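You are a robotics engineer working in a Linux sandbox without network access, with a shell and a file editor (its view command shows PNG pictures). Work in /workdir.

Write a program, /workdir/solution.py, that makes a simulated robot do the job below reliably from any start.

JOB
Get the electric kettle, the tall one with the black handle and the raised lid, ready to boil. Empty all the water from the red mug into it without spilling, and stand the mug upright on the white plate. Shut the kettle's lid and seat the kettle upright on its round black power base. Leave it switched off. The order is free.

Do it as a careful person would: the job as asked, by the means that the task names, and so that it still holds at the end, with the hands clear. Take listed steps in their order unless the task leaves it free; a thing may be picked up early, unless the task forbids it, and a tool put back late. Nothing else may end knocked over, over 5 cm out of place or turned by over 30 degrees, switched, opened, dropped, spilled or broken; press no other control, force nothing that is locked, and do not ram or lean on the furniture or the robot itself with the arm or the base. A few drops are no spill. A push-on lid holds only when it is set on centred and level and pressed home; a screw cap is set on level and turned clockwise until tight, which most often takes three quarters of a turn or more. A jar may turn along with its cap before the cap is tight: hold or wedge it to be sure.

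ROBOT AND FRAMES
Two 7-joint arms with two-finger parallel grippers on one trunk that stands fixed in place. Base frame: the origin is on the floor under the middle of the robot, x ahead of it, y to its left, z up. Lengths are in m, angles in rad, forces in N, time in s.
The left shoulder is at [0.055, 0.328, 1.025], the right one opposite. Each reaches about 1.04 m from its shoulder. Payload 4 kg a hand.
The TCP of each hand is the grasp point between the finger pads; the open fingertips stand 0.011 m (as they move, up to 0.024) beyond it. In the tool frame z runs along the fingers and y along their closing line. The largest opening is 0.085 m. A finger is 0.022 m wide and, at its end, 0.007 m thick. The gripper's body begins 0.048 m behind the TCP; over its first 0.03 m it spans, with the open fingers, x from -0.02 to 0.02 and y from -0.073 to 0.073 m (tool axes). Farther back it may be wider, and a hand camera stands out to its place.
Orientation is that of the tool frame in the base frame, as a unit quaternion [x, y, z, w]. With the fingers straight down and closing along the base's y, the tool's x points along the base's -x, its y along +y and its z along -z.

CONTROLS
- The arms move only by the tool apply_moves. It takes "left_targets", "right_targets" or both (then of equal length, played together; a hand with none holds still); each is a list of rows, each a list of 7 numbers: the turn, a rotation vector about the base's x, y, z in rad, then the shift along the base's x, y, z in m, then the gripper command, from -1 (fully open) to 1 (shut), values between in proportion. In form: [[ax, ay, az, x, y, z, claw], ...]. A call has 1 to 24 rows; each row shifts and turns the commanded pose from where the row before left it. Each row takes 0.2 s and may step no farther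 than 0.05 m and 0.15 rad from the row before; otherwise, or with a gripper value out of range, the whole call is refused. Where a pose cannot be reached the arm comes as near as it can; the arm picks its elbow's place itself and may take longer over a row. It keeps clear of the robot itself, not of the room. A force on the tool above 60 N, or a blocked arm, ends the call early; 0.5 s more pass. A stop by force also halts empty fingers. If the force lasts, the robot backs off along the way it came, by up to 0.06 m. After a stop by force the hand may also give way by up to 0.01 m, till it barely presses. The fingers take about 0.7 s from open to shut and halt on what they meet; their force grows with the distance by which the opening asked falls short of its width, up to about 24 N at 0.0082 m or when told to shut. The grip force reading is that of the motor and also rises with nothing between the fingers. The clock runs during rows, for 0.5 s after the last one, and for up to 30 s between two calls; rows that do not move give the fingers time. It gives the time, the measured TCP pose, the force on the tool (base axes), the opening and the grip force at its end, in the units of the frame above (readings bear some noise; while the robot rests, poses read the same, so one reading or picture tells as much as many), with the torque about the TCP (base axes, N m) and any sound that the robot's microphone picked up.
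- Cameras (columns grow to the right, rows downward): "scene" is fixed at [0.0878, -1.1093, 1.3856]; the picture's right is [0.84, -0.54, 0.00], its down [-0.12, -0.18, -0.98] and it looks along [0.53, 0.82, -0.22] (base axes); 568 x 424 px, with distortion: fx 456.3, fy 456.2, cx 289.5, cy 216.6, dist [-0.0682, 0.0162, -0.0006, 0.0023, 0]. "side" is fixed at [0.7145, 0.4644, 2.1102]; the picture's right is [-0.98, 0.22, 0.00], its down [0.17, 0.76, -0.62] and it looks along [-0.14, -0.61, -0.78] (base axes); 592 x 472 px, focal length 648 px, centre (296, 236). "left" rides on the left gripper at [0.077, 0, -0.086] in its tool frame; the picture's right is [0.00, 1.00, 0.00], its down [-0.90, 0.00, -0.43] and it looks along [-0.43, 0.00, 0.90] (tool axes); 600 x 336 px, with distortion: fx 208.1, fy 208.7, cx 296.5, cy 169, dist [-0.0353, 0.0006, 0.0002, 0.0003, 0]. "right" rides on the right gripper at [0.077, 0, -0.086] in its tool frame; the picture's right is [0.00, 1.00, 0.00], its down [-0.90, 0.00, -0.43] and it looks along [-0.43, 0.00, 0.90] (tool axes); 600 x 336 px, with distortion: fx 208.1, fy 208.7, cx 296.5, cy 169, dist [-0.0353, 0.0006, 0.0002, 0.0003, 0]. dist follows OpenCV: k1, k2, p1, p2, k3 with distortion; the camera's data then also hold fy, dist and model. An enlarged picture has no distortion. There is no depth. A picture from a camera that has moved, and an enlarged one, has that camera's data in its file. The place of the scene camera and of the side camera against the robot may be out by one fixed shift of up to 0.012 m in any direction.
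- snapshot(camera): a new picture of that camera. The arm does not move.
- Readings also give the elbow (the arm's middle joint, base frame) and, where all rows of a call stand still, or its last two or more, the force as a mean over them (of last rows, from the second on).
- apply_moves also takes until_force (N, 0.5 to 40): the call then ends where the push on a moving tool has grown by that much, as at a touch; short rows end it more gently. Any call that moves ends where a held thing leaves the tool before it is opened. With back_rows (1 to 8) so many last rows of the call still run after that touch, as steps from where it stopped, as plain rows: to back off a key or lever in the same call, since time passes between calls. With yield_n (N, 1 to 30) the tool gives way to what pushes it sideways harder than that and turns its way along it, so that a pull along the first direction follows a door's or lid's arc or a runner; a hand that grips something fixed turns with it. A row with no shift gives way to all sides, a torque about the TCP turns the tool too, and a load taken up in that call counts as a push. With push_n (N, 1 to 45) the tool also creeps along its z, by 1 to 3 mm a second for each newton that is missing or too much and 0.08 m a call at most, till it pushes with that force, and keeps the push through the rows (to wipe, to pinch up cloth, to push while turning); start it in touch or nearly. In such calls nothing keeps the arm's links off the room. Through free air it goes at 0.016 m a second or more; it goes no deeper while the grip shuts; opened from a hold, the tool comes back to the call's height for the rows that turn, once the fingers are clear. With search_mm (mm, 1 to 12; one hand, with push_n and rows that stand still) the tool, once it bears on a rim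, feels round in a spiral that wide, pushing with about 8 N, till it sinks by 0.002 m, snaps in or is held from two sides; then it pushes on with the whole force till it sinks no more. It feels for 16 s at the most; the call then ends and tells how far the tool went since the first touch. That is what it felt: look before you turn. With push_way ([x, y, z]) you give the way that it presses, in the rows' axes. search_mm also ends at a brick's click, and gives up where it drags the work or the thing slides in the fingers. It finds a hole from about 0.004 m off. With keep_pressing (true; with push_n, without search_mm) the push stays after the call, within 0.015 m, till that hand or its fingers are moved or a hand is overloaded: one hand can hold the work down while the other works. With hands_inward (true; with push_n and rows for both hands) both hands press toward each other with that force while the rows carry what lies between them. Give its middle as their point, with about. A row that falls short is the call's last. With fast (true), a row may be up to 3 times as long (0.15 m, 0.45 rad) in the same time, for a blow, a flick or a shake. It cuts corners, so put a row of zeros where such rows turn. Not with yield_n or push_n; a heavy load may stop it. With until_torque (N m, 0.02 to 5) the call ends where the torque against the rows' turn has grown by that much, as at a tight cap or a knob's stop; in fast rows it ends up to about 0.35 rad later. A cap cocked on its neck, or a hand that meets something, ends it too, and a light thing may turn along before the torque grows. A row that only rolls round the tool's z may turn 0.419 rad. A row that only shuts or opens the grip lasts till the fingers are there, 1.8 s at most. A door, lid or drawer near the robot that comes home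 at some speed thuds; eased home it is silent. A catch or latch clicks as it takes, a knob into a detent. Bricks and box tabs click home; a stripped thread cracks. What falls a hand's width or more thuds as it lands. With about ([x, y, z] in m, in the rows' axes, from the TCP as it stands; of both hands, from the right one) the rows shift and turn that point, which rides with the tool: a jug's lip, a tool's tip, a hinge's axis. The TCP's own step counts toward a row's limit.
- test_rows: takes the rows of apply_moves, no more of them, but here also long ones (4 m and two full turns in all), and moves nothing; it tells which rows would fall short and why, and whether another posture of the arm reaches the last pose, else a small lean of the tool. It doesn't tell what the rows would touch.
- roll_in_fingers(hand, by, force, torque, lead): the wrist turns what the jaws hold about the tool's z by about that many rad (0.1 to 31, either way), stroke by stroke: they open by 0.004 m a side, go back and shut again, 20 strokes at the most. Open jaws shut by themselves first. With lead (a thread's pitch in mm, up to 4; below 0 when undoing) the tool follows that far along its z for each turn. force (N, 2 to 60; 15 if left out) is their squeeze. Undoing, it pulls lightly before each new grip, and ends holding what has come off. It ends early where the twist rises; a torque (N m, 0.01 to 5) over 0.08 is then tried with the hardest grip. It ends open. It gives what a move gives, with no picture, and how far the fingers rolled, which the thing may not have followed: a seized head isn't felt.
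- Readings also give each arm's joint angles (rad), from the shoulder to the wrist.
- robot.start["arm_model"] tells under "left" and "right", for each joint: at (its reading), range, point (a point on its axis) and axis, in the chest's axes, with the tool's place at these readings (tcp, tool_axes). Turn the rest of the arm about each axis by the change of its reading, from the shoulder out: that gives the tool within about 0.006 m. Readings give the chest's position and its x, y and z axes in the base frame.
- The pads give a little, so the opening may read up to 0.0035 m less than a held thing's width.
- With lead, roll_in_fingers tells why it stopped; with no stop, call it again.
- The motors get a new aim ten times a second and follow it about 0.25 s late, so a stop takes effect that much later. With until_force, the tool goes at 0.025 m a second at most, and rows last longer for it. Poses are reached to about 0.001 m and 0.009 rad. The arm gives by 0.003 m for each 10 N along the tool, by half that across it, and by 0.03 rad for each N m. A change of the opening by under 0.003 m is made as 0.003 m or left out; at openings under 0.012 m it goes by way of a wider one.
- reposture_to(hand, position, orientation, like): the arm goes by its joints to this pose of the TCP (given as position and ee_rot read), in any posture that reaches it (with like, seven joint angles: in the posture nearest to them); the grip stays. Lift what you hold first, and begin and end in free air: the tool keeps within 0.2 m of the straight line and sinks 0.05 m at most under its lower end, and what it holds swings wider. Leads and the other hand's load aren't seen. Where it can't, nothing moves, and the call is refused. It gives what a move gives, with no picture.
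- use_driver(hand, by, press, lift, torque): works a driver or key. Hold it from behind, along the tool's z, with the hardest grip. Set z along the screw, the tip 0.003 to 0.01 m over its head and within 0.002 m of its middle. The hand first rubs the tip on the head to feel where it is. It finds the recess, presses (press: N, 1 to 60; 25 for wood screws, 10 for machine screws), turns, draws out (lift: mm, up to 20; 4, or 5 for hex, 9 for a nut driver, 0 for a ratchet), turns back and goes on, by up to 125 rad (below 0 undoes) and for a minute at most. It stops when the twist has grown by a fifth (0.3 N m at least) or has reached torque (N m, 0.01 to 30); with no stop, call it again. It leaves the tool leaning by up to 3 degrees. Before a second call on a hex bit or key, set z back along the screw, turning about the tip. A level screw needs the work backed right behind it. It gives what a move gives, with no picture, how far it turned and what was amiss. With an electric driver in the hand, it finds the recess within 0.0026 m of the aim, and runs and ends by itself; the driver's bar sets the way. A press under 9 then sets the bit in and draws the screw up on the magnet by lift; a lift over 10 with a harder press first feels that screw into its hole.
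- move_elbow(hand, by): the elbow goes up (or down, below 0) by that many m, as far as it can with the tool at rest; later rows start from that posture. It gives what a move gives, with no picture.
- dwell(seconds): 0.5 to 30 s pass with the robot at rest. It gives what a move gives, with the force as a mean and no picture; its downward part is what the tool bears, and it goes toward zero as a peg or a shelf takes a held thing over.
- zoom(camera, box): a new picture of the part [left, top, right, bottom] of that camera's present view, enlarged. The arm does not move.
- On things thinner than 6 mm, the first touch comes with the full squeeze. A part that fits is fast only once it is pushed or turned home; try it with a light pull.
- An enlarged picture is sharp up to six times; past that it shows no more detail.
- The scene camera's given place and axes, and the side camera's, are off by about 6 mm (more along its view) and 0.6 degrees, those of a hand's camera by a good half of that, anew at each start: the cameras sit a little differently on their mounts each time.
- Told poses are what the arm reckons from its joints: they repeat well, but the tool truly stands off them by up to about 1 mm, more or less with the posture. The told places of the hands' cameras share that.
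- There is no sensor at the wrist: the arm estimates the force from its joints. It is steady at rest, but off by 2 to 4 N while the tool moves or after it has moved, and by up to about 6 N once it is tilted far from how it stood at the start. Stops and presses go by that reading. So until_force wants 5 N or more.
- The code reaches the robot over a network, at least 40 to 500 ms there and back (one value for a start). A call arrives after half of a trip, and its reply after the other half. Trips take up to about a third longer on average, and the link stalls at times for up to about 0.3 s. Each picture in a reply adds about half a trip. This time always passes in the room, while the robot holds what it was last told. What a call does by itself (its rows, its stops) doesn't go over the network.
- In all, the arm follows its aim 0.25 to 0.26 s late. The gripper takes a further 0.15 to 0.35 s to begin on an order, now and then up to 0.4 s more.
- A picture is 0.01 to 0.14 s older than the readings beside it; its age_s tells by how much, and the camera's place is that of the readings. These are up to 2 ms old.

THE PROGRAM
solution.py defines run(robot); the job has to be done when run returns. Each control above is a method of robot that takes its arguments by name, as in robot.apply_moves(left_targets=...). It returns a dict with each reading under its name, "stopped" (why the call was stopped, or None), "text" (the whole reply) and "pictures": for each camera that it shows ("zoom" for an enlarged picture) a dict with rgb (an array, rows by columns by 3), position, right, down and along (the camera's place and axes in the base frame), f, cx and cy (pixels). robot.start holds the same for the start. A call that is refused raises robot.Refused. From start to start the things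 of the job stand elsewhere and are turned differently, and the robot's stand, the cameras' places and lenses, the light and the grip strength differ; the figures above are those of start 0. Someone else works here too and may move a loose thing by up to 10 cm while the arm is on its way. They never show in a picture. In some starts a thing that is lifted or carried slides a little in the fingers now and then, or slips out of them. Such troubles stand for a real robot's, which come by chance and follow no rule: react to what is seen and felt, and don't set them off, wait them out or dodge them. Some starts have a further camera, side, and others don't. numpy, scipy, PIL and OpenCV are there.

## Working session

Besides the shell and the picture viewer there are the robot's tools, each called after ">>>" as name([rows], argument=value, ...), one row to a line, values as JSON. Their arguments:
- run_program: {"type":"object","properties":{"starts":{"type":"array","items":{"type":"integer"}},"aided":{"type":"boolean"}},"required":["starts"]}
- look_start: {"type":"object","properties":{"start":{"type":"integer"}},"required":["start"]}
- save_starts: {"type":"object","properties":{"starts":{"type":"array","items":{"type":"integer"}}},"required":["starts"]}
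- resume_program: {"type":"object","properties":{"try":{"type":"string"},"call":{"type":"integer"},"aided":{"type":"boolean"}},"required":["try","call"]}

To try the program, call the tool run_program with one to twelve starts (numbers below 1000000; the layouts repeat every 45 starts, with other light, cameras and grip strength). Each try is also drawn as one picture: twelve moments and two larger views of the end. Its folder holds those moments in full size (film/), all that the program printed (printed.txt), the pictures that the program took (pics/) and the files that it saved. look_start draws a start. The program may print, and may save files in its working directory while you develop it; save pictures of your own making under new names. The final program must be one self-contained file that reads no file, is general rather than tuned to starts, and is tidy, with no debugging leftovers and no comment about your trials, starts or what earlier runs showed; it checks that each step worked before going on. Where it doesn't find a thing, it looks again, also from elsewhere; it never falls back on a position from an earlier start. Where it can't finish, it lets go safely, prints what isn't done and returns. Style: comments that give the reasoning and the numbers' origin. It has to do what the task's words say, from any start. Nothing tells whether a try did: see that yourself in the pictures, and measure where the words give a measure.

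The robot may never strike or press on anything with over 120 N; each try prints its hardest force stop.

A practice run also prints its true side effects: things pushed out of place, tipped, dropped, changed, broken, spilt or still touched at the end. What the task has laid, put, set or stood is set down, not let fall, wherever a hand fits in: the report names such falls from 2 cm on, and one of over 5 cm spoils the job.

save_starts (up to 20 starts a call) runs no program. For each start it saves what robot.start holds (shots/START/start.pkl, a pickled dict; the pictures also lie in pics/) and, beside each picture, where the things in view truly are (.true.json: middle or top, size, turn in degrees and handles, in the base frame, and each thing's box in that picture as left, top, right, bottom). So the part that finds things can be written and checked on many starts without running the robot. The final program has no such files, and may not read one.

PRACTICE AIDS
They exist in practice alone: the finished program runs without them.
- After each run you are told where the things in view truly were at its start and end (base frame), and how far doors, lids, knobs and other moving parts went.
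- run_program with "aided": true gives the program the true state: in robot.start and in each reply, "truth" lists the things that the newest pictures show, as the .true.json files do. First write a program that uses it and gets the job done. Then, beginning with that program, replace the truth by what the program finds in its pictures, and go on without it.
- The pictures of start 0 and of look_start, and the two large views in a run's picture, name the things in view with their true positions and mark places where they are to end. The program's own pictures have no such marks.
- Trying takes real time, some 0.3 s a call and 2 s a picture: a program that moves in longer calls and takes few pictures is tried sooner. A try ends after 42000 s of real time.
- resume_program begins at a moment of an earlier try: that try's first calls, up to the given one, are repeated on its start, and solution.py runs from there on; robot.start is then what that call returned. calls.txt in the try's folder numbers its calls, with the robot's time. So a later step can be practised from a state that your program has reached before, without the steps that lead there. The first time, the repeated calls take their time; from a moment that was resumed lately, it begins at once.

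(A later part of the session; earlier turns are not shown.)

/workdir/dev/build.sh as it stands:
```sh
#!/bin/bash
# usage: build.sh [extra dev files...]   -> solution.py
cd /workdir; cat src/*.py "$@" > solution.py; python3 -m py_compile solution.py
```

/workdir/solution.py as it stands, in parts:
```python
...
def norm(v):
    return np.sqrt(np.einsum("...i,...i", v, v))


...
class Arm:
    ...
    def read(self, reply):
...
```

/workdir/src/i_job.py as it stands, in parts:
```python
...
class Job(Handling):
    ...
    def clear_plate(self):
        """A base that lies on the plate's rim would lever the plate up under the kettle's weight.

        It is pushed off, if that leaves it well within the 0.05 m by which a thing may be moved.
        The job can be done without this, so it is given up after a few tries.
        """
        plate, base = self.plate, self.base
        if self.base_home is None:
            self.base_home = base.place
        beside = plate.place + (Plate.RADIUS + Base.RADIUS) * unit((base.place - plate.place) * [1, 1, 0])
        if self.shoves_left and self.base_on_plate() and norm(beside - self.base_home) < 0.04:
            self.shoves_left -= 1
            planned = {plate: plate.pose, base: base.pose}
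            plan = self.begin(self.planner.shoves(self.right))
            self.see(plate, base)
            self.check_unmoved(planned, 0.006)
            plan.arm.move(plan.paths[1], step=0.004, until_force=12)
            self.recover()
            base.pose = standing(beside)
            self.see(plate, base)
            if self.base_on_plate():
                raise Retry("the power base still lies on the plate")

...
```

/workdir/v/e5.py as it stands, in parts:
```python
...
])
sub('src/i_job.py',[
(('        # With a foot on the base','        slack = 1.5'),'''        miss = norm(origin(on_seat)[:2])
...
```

View /workdir/runs/036_start568386/film.png

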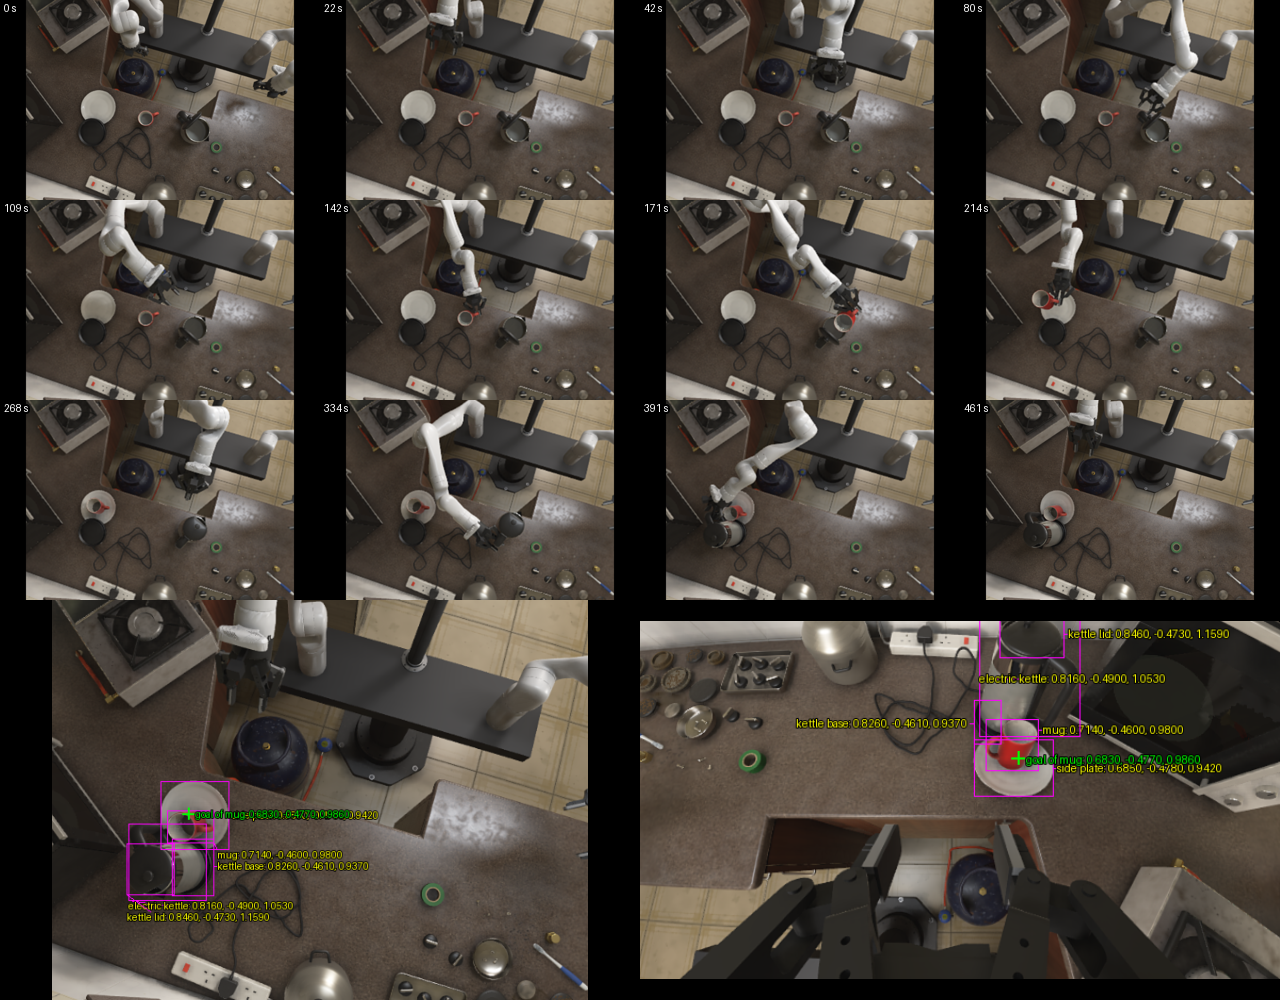

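View /workdir/v/b.png

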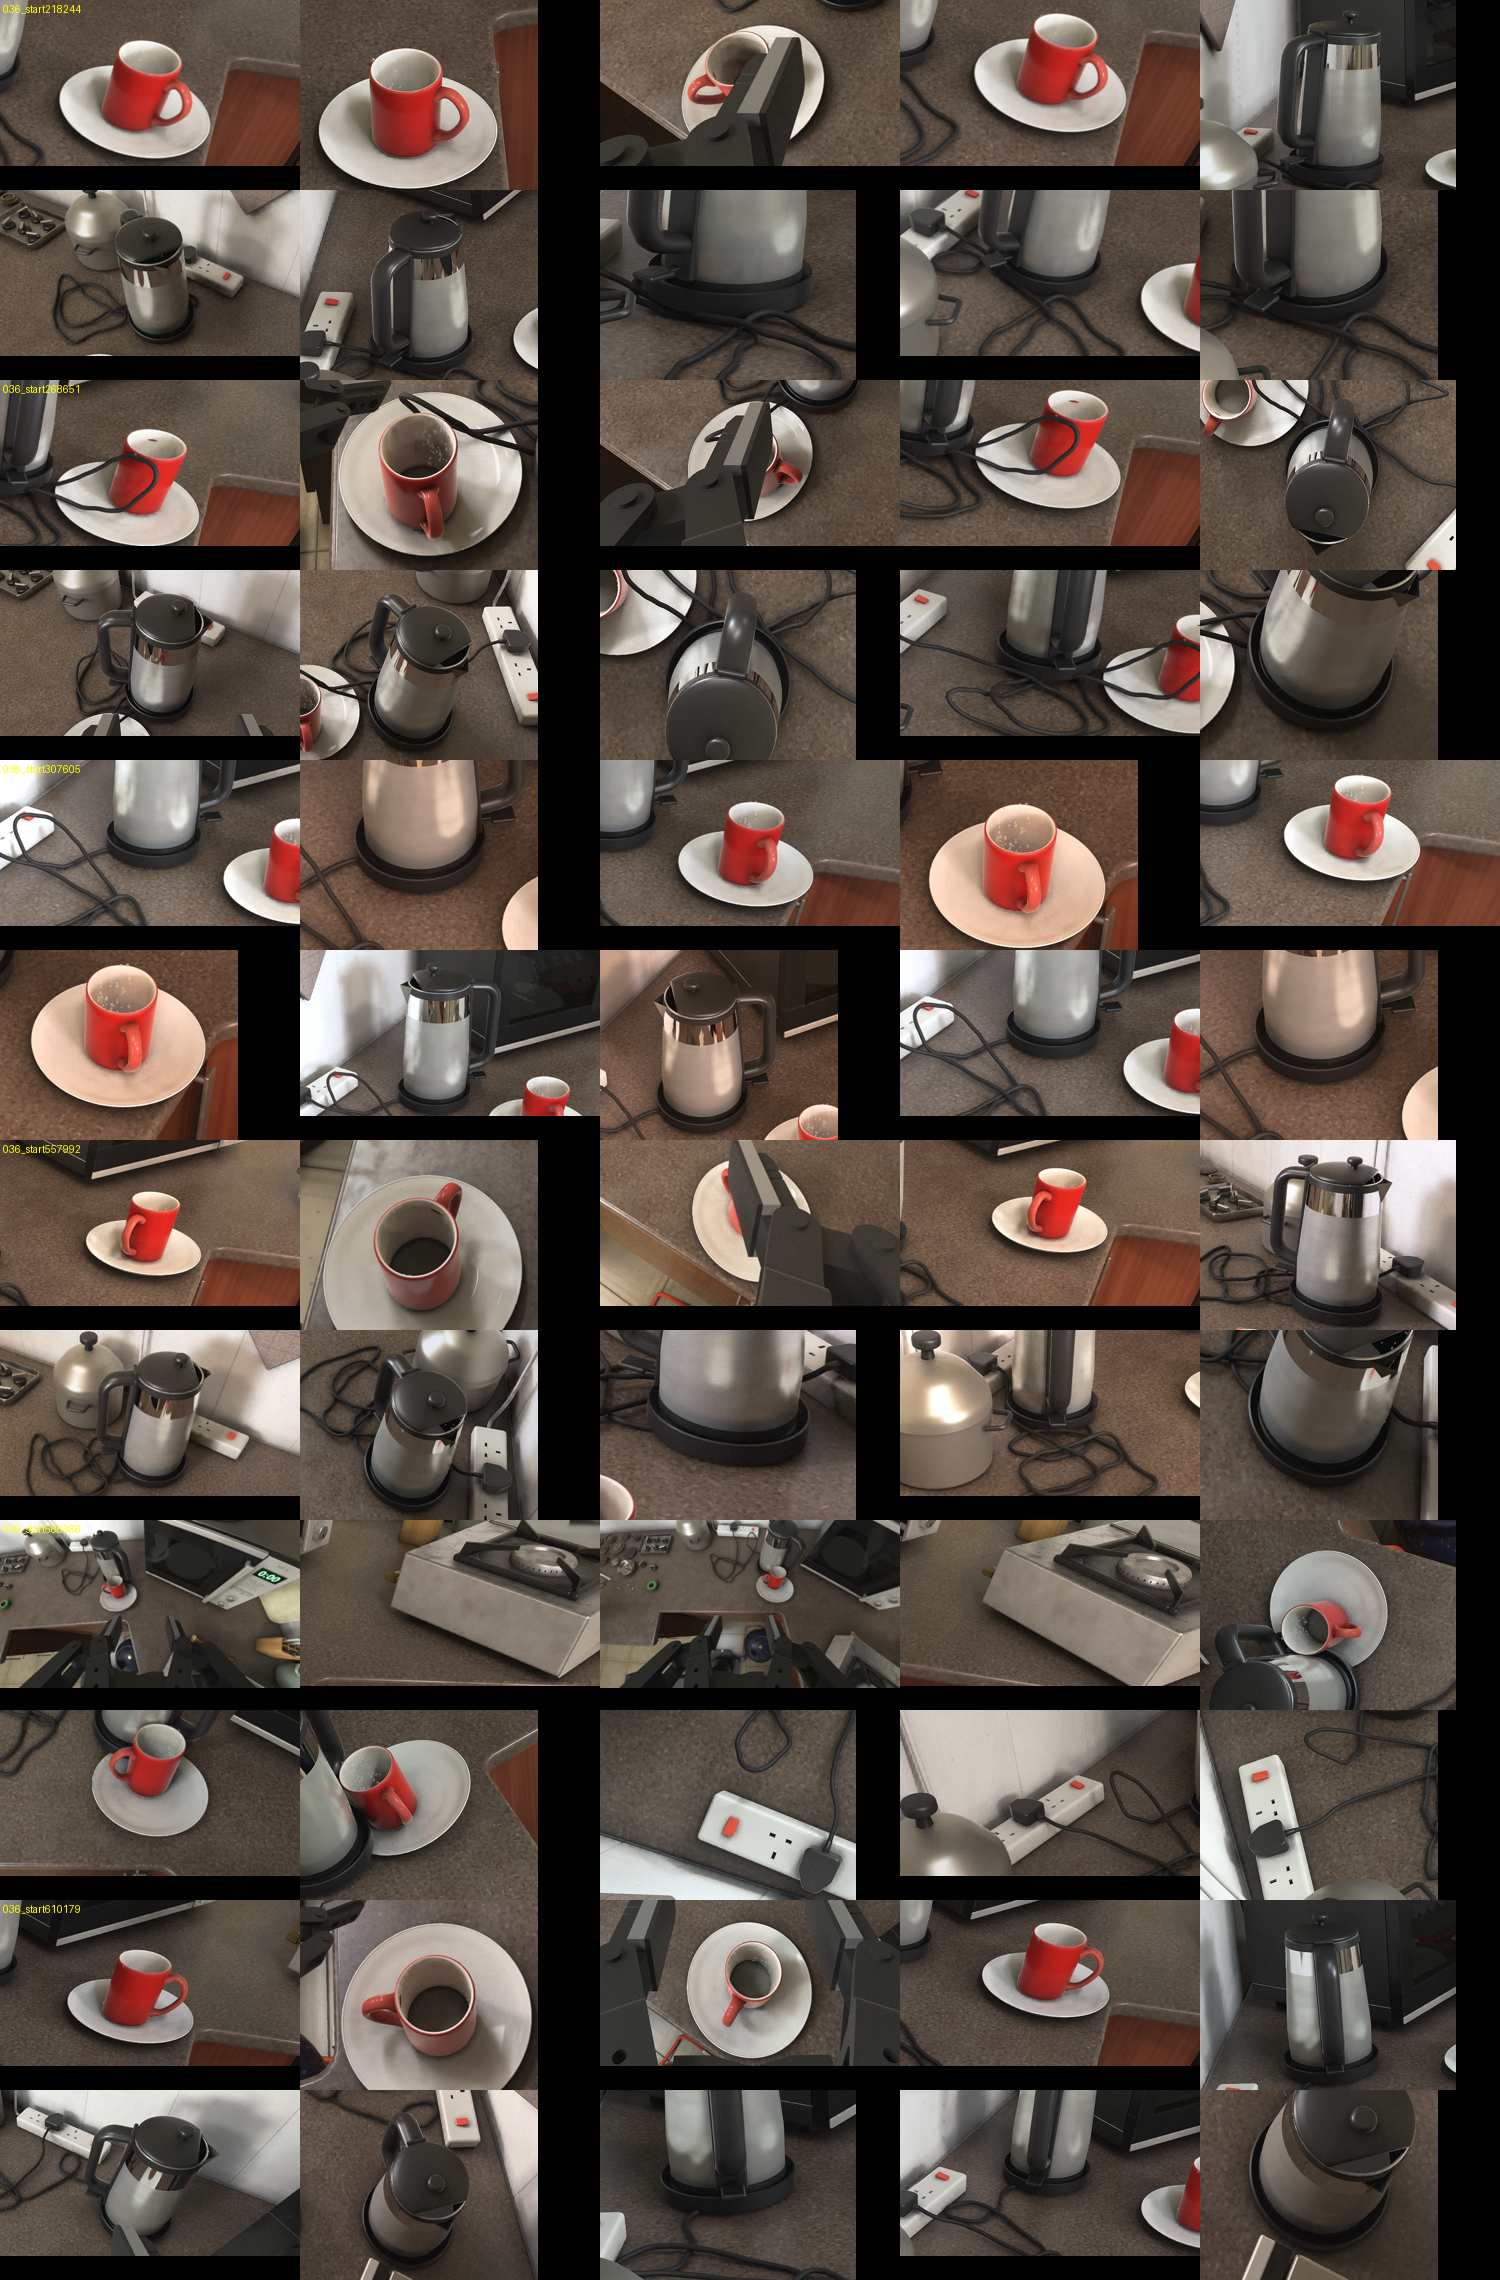

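View /workdir/v/c.png

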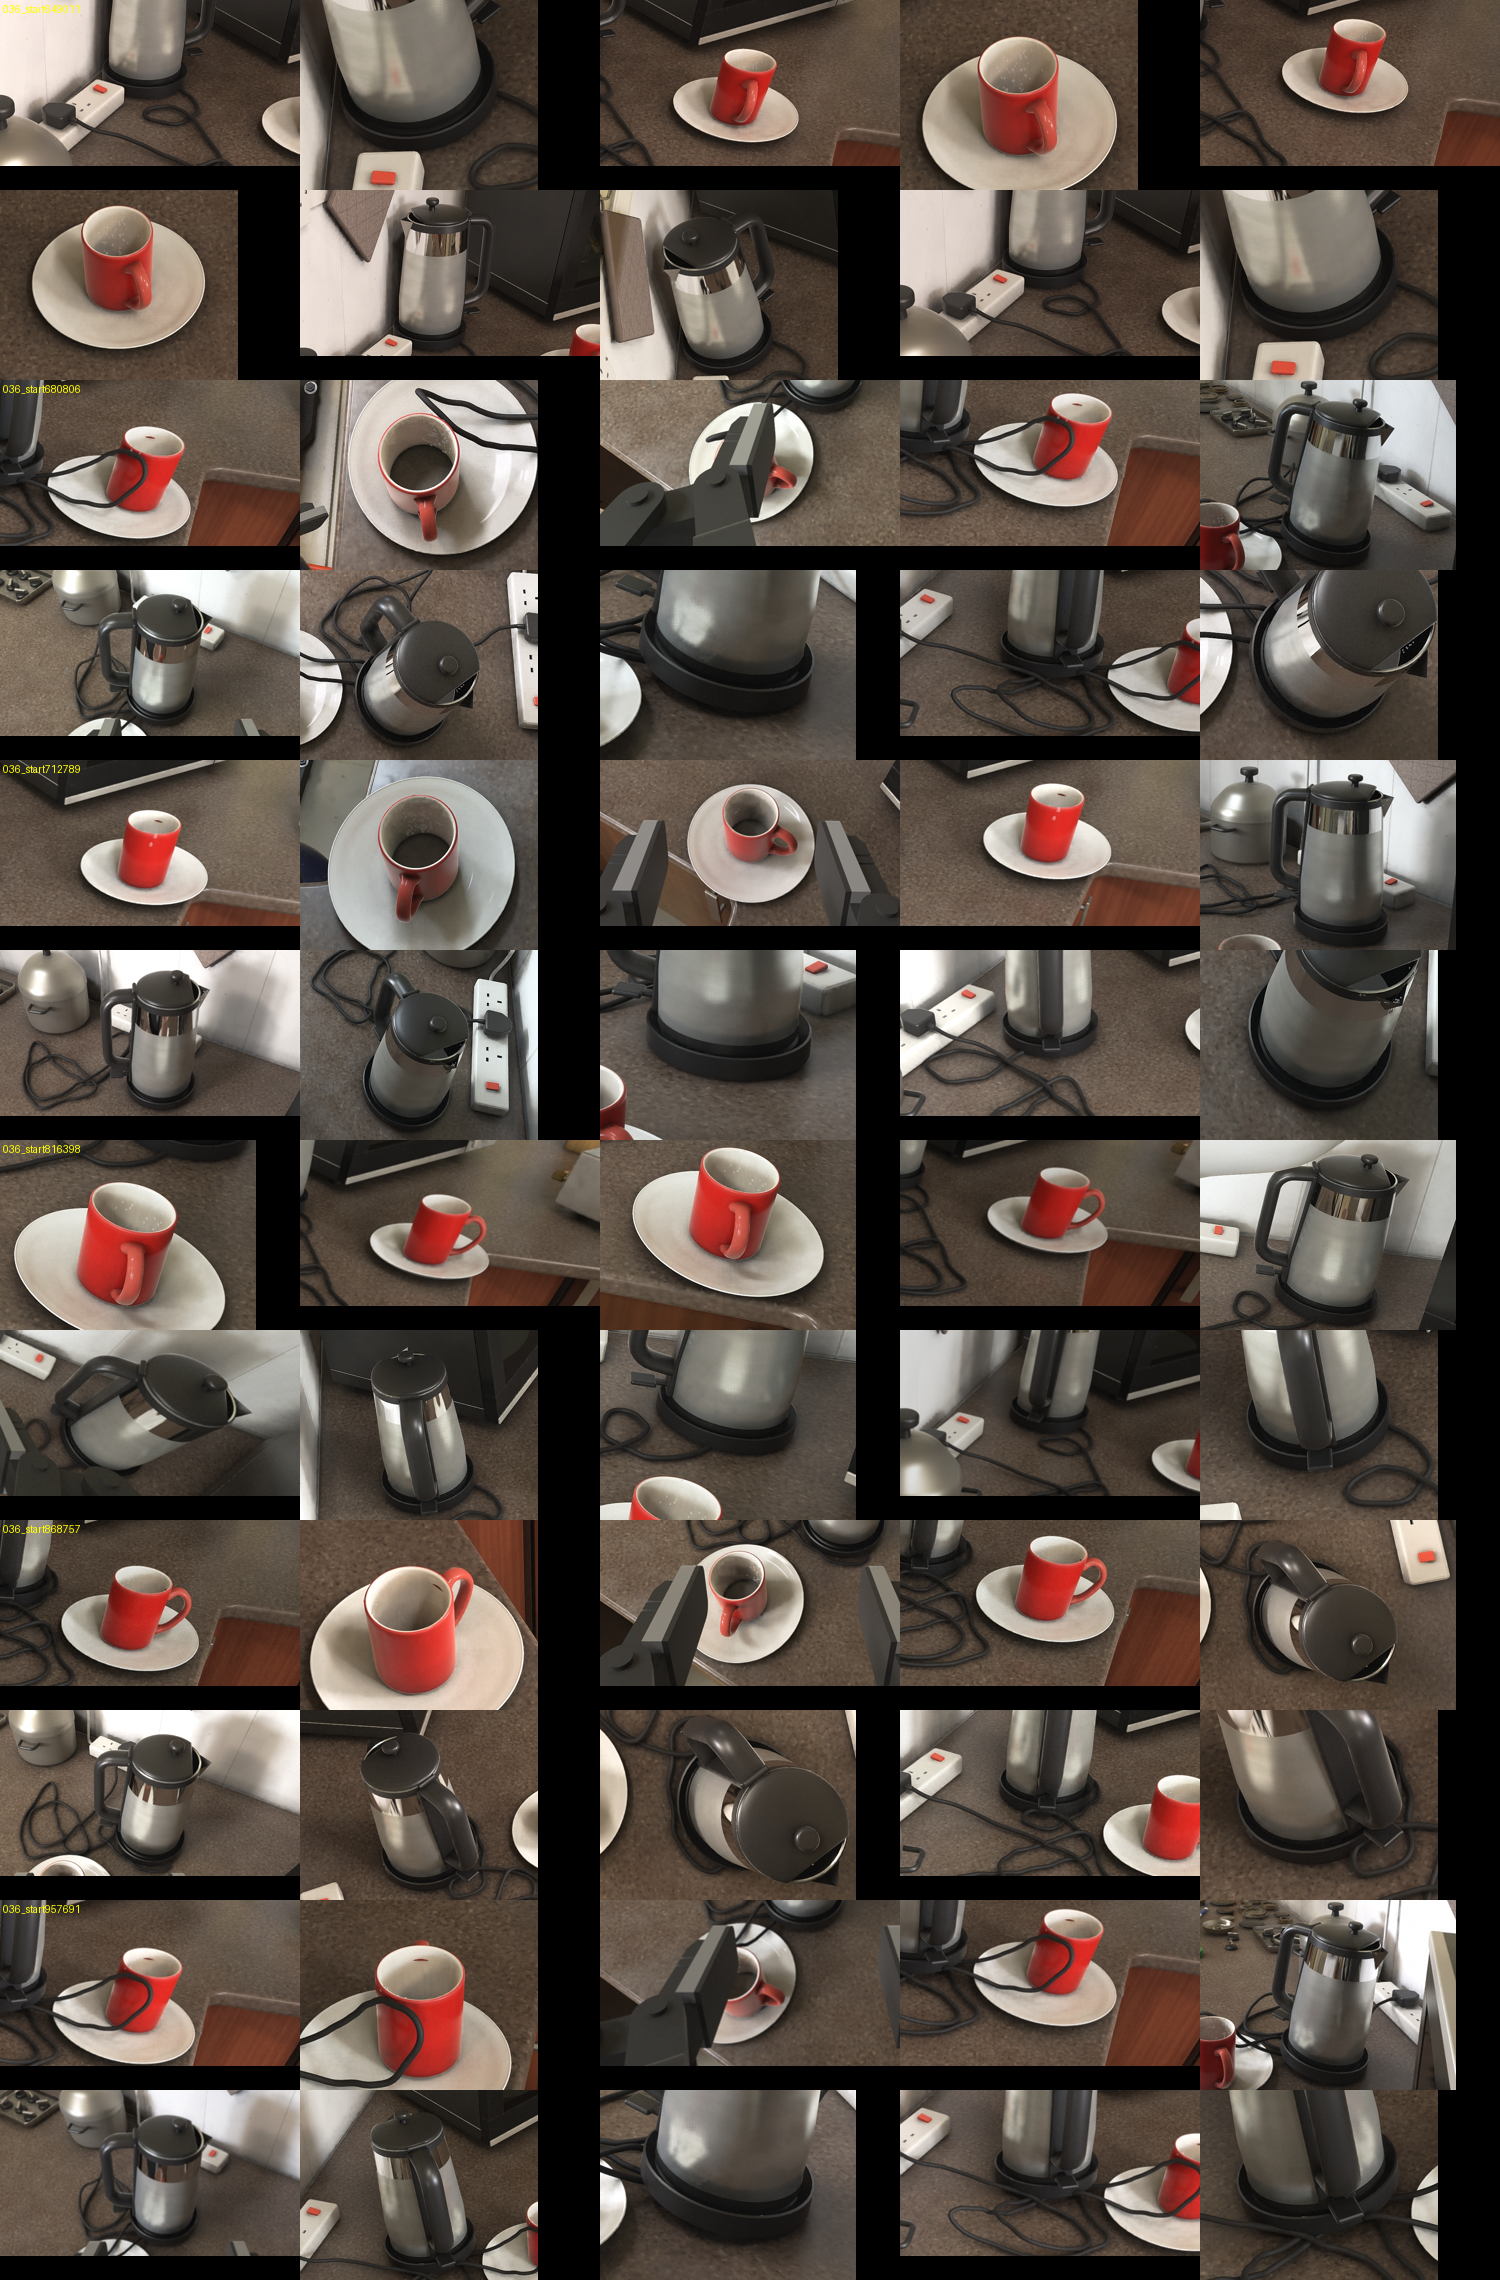

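```bash
cd /workdir; python3 - <<'EOF'
def sub(f,a,b):
    s=open(f).read(); assert s.count(a)==1,(f,a,s.count(a)); open(f,'w').write(s.replace(a,b))
sub('src/i_job.py','norm(beside - self.base_home) < 0.04:','norm((beside - self.base_home)[:2]) < 0.045:')
sub('src/i_job.py','if that leaves it well within the 0.05 m','if that leaves it within the 0.05 m')
EOF
dev/build.sh; diff old/solution_run036.py solution.py; awk 'length>120{print "long",FNR}' solution.py; md5sum solution.py; cp solution.py old/solution_run037.py; cp -r src old/src_run037
python3 -c "
import random
r=random.SystemRandom()
print([45*r.randrange(100,22000)+36 for _ in range(2)]+[r.randrange(2000,1000000) for _ in range(10)])" | tee v/next.txt
```

```text
1899c1899
<         It is pushed off, if that leaves it well within the 0.05 m by which a thing may be moved.
---
>         It is pushed off, if that leaves it within the 0.05 m by which a thing may be moved.
1906c1906
<         if self.shoves_left and self.base_on_plate() and norm(beside - self.base_home) < 0.04:
---
>         if self.shoves_left and self.base_on_plate() and norm((beside - self.base_home)[:2]) < 0.045:
f25404d9409276ee124e88d407d0ed41  solution.py
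[6651, 876816, 517751, 153762, 676961, 137251, 9255, 153590, 981812, 830768, 347968, 506869]
```

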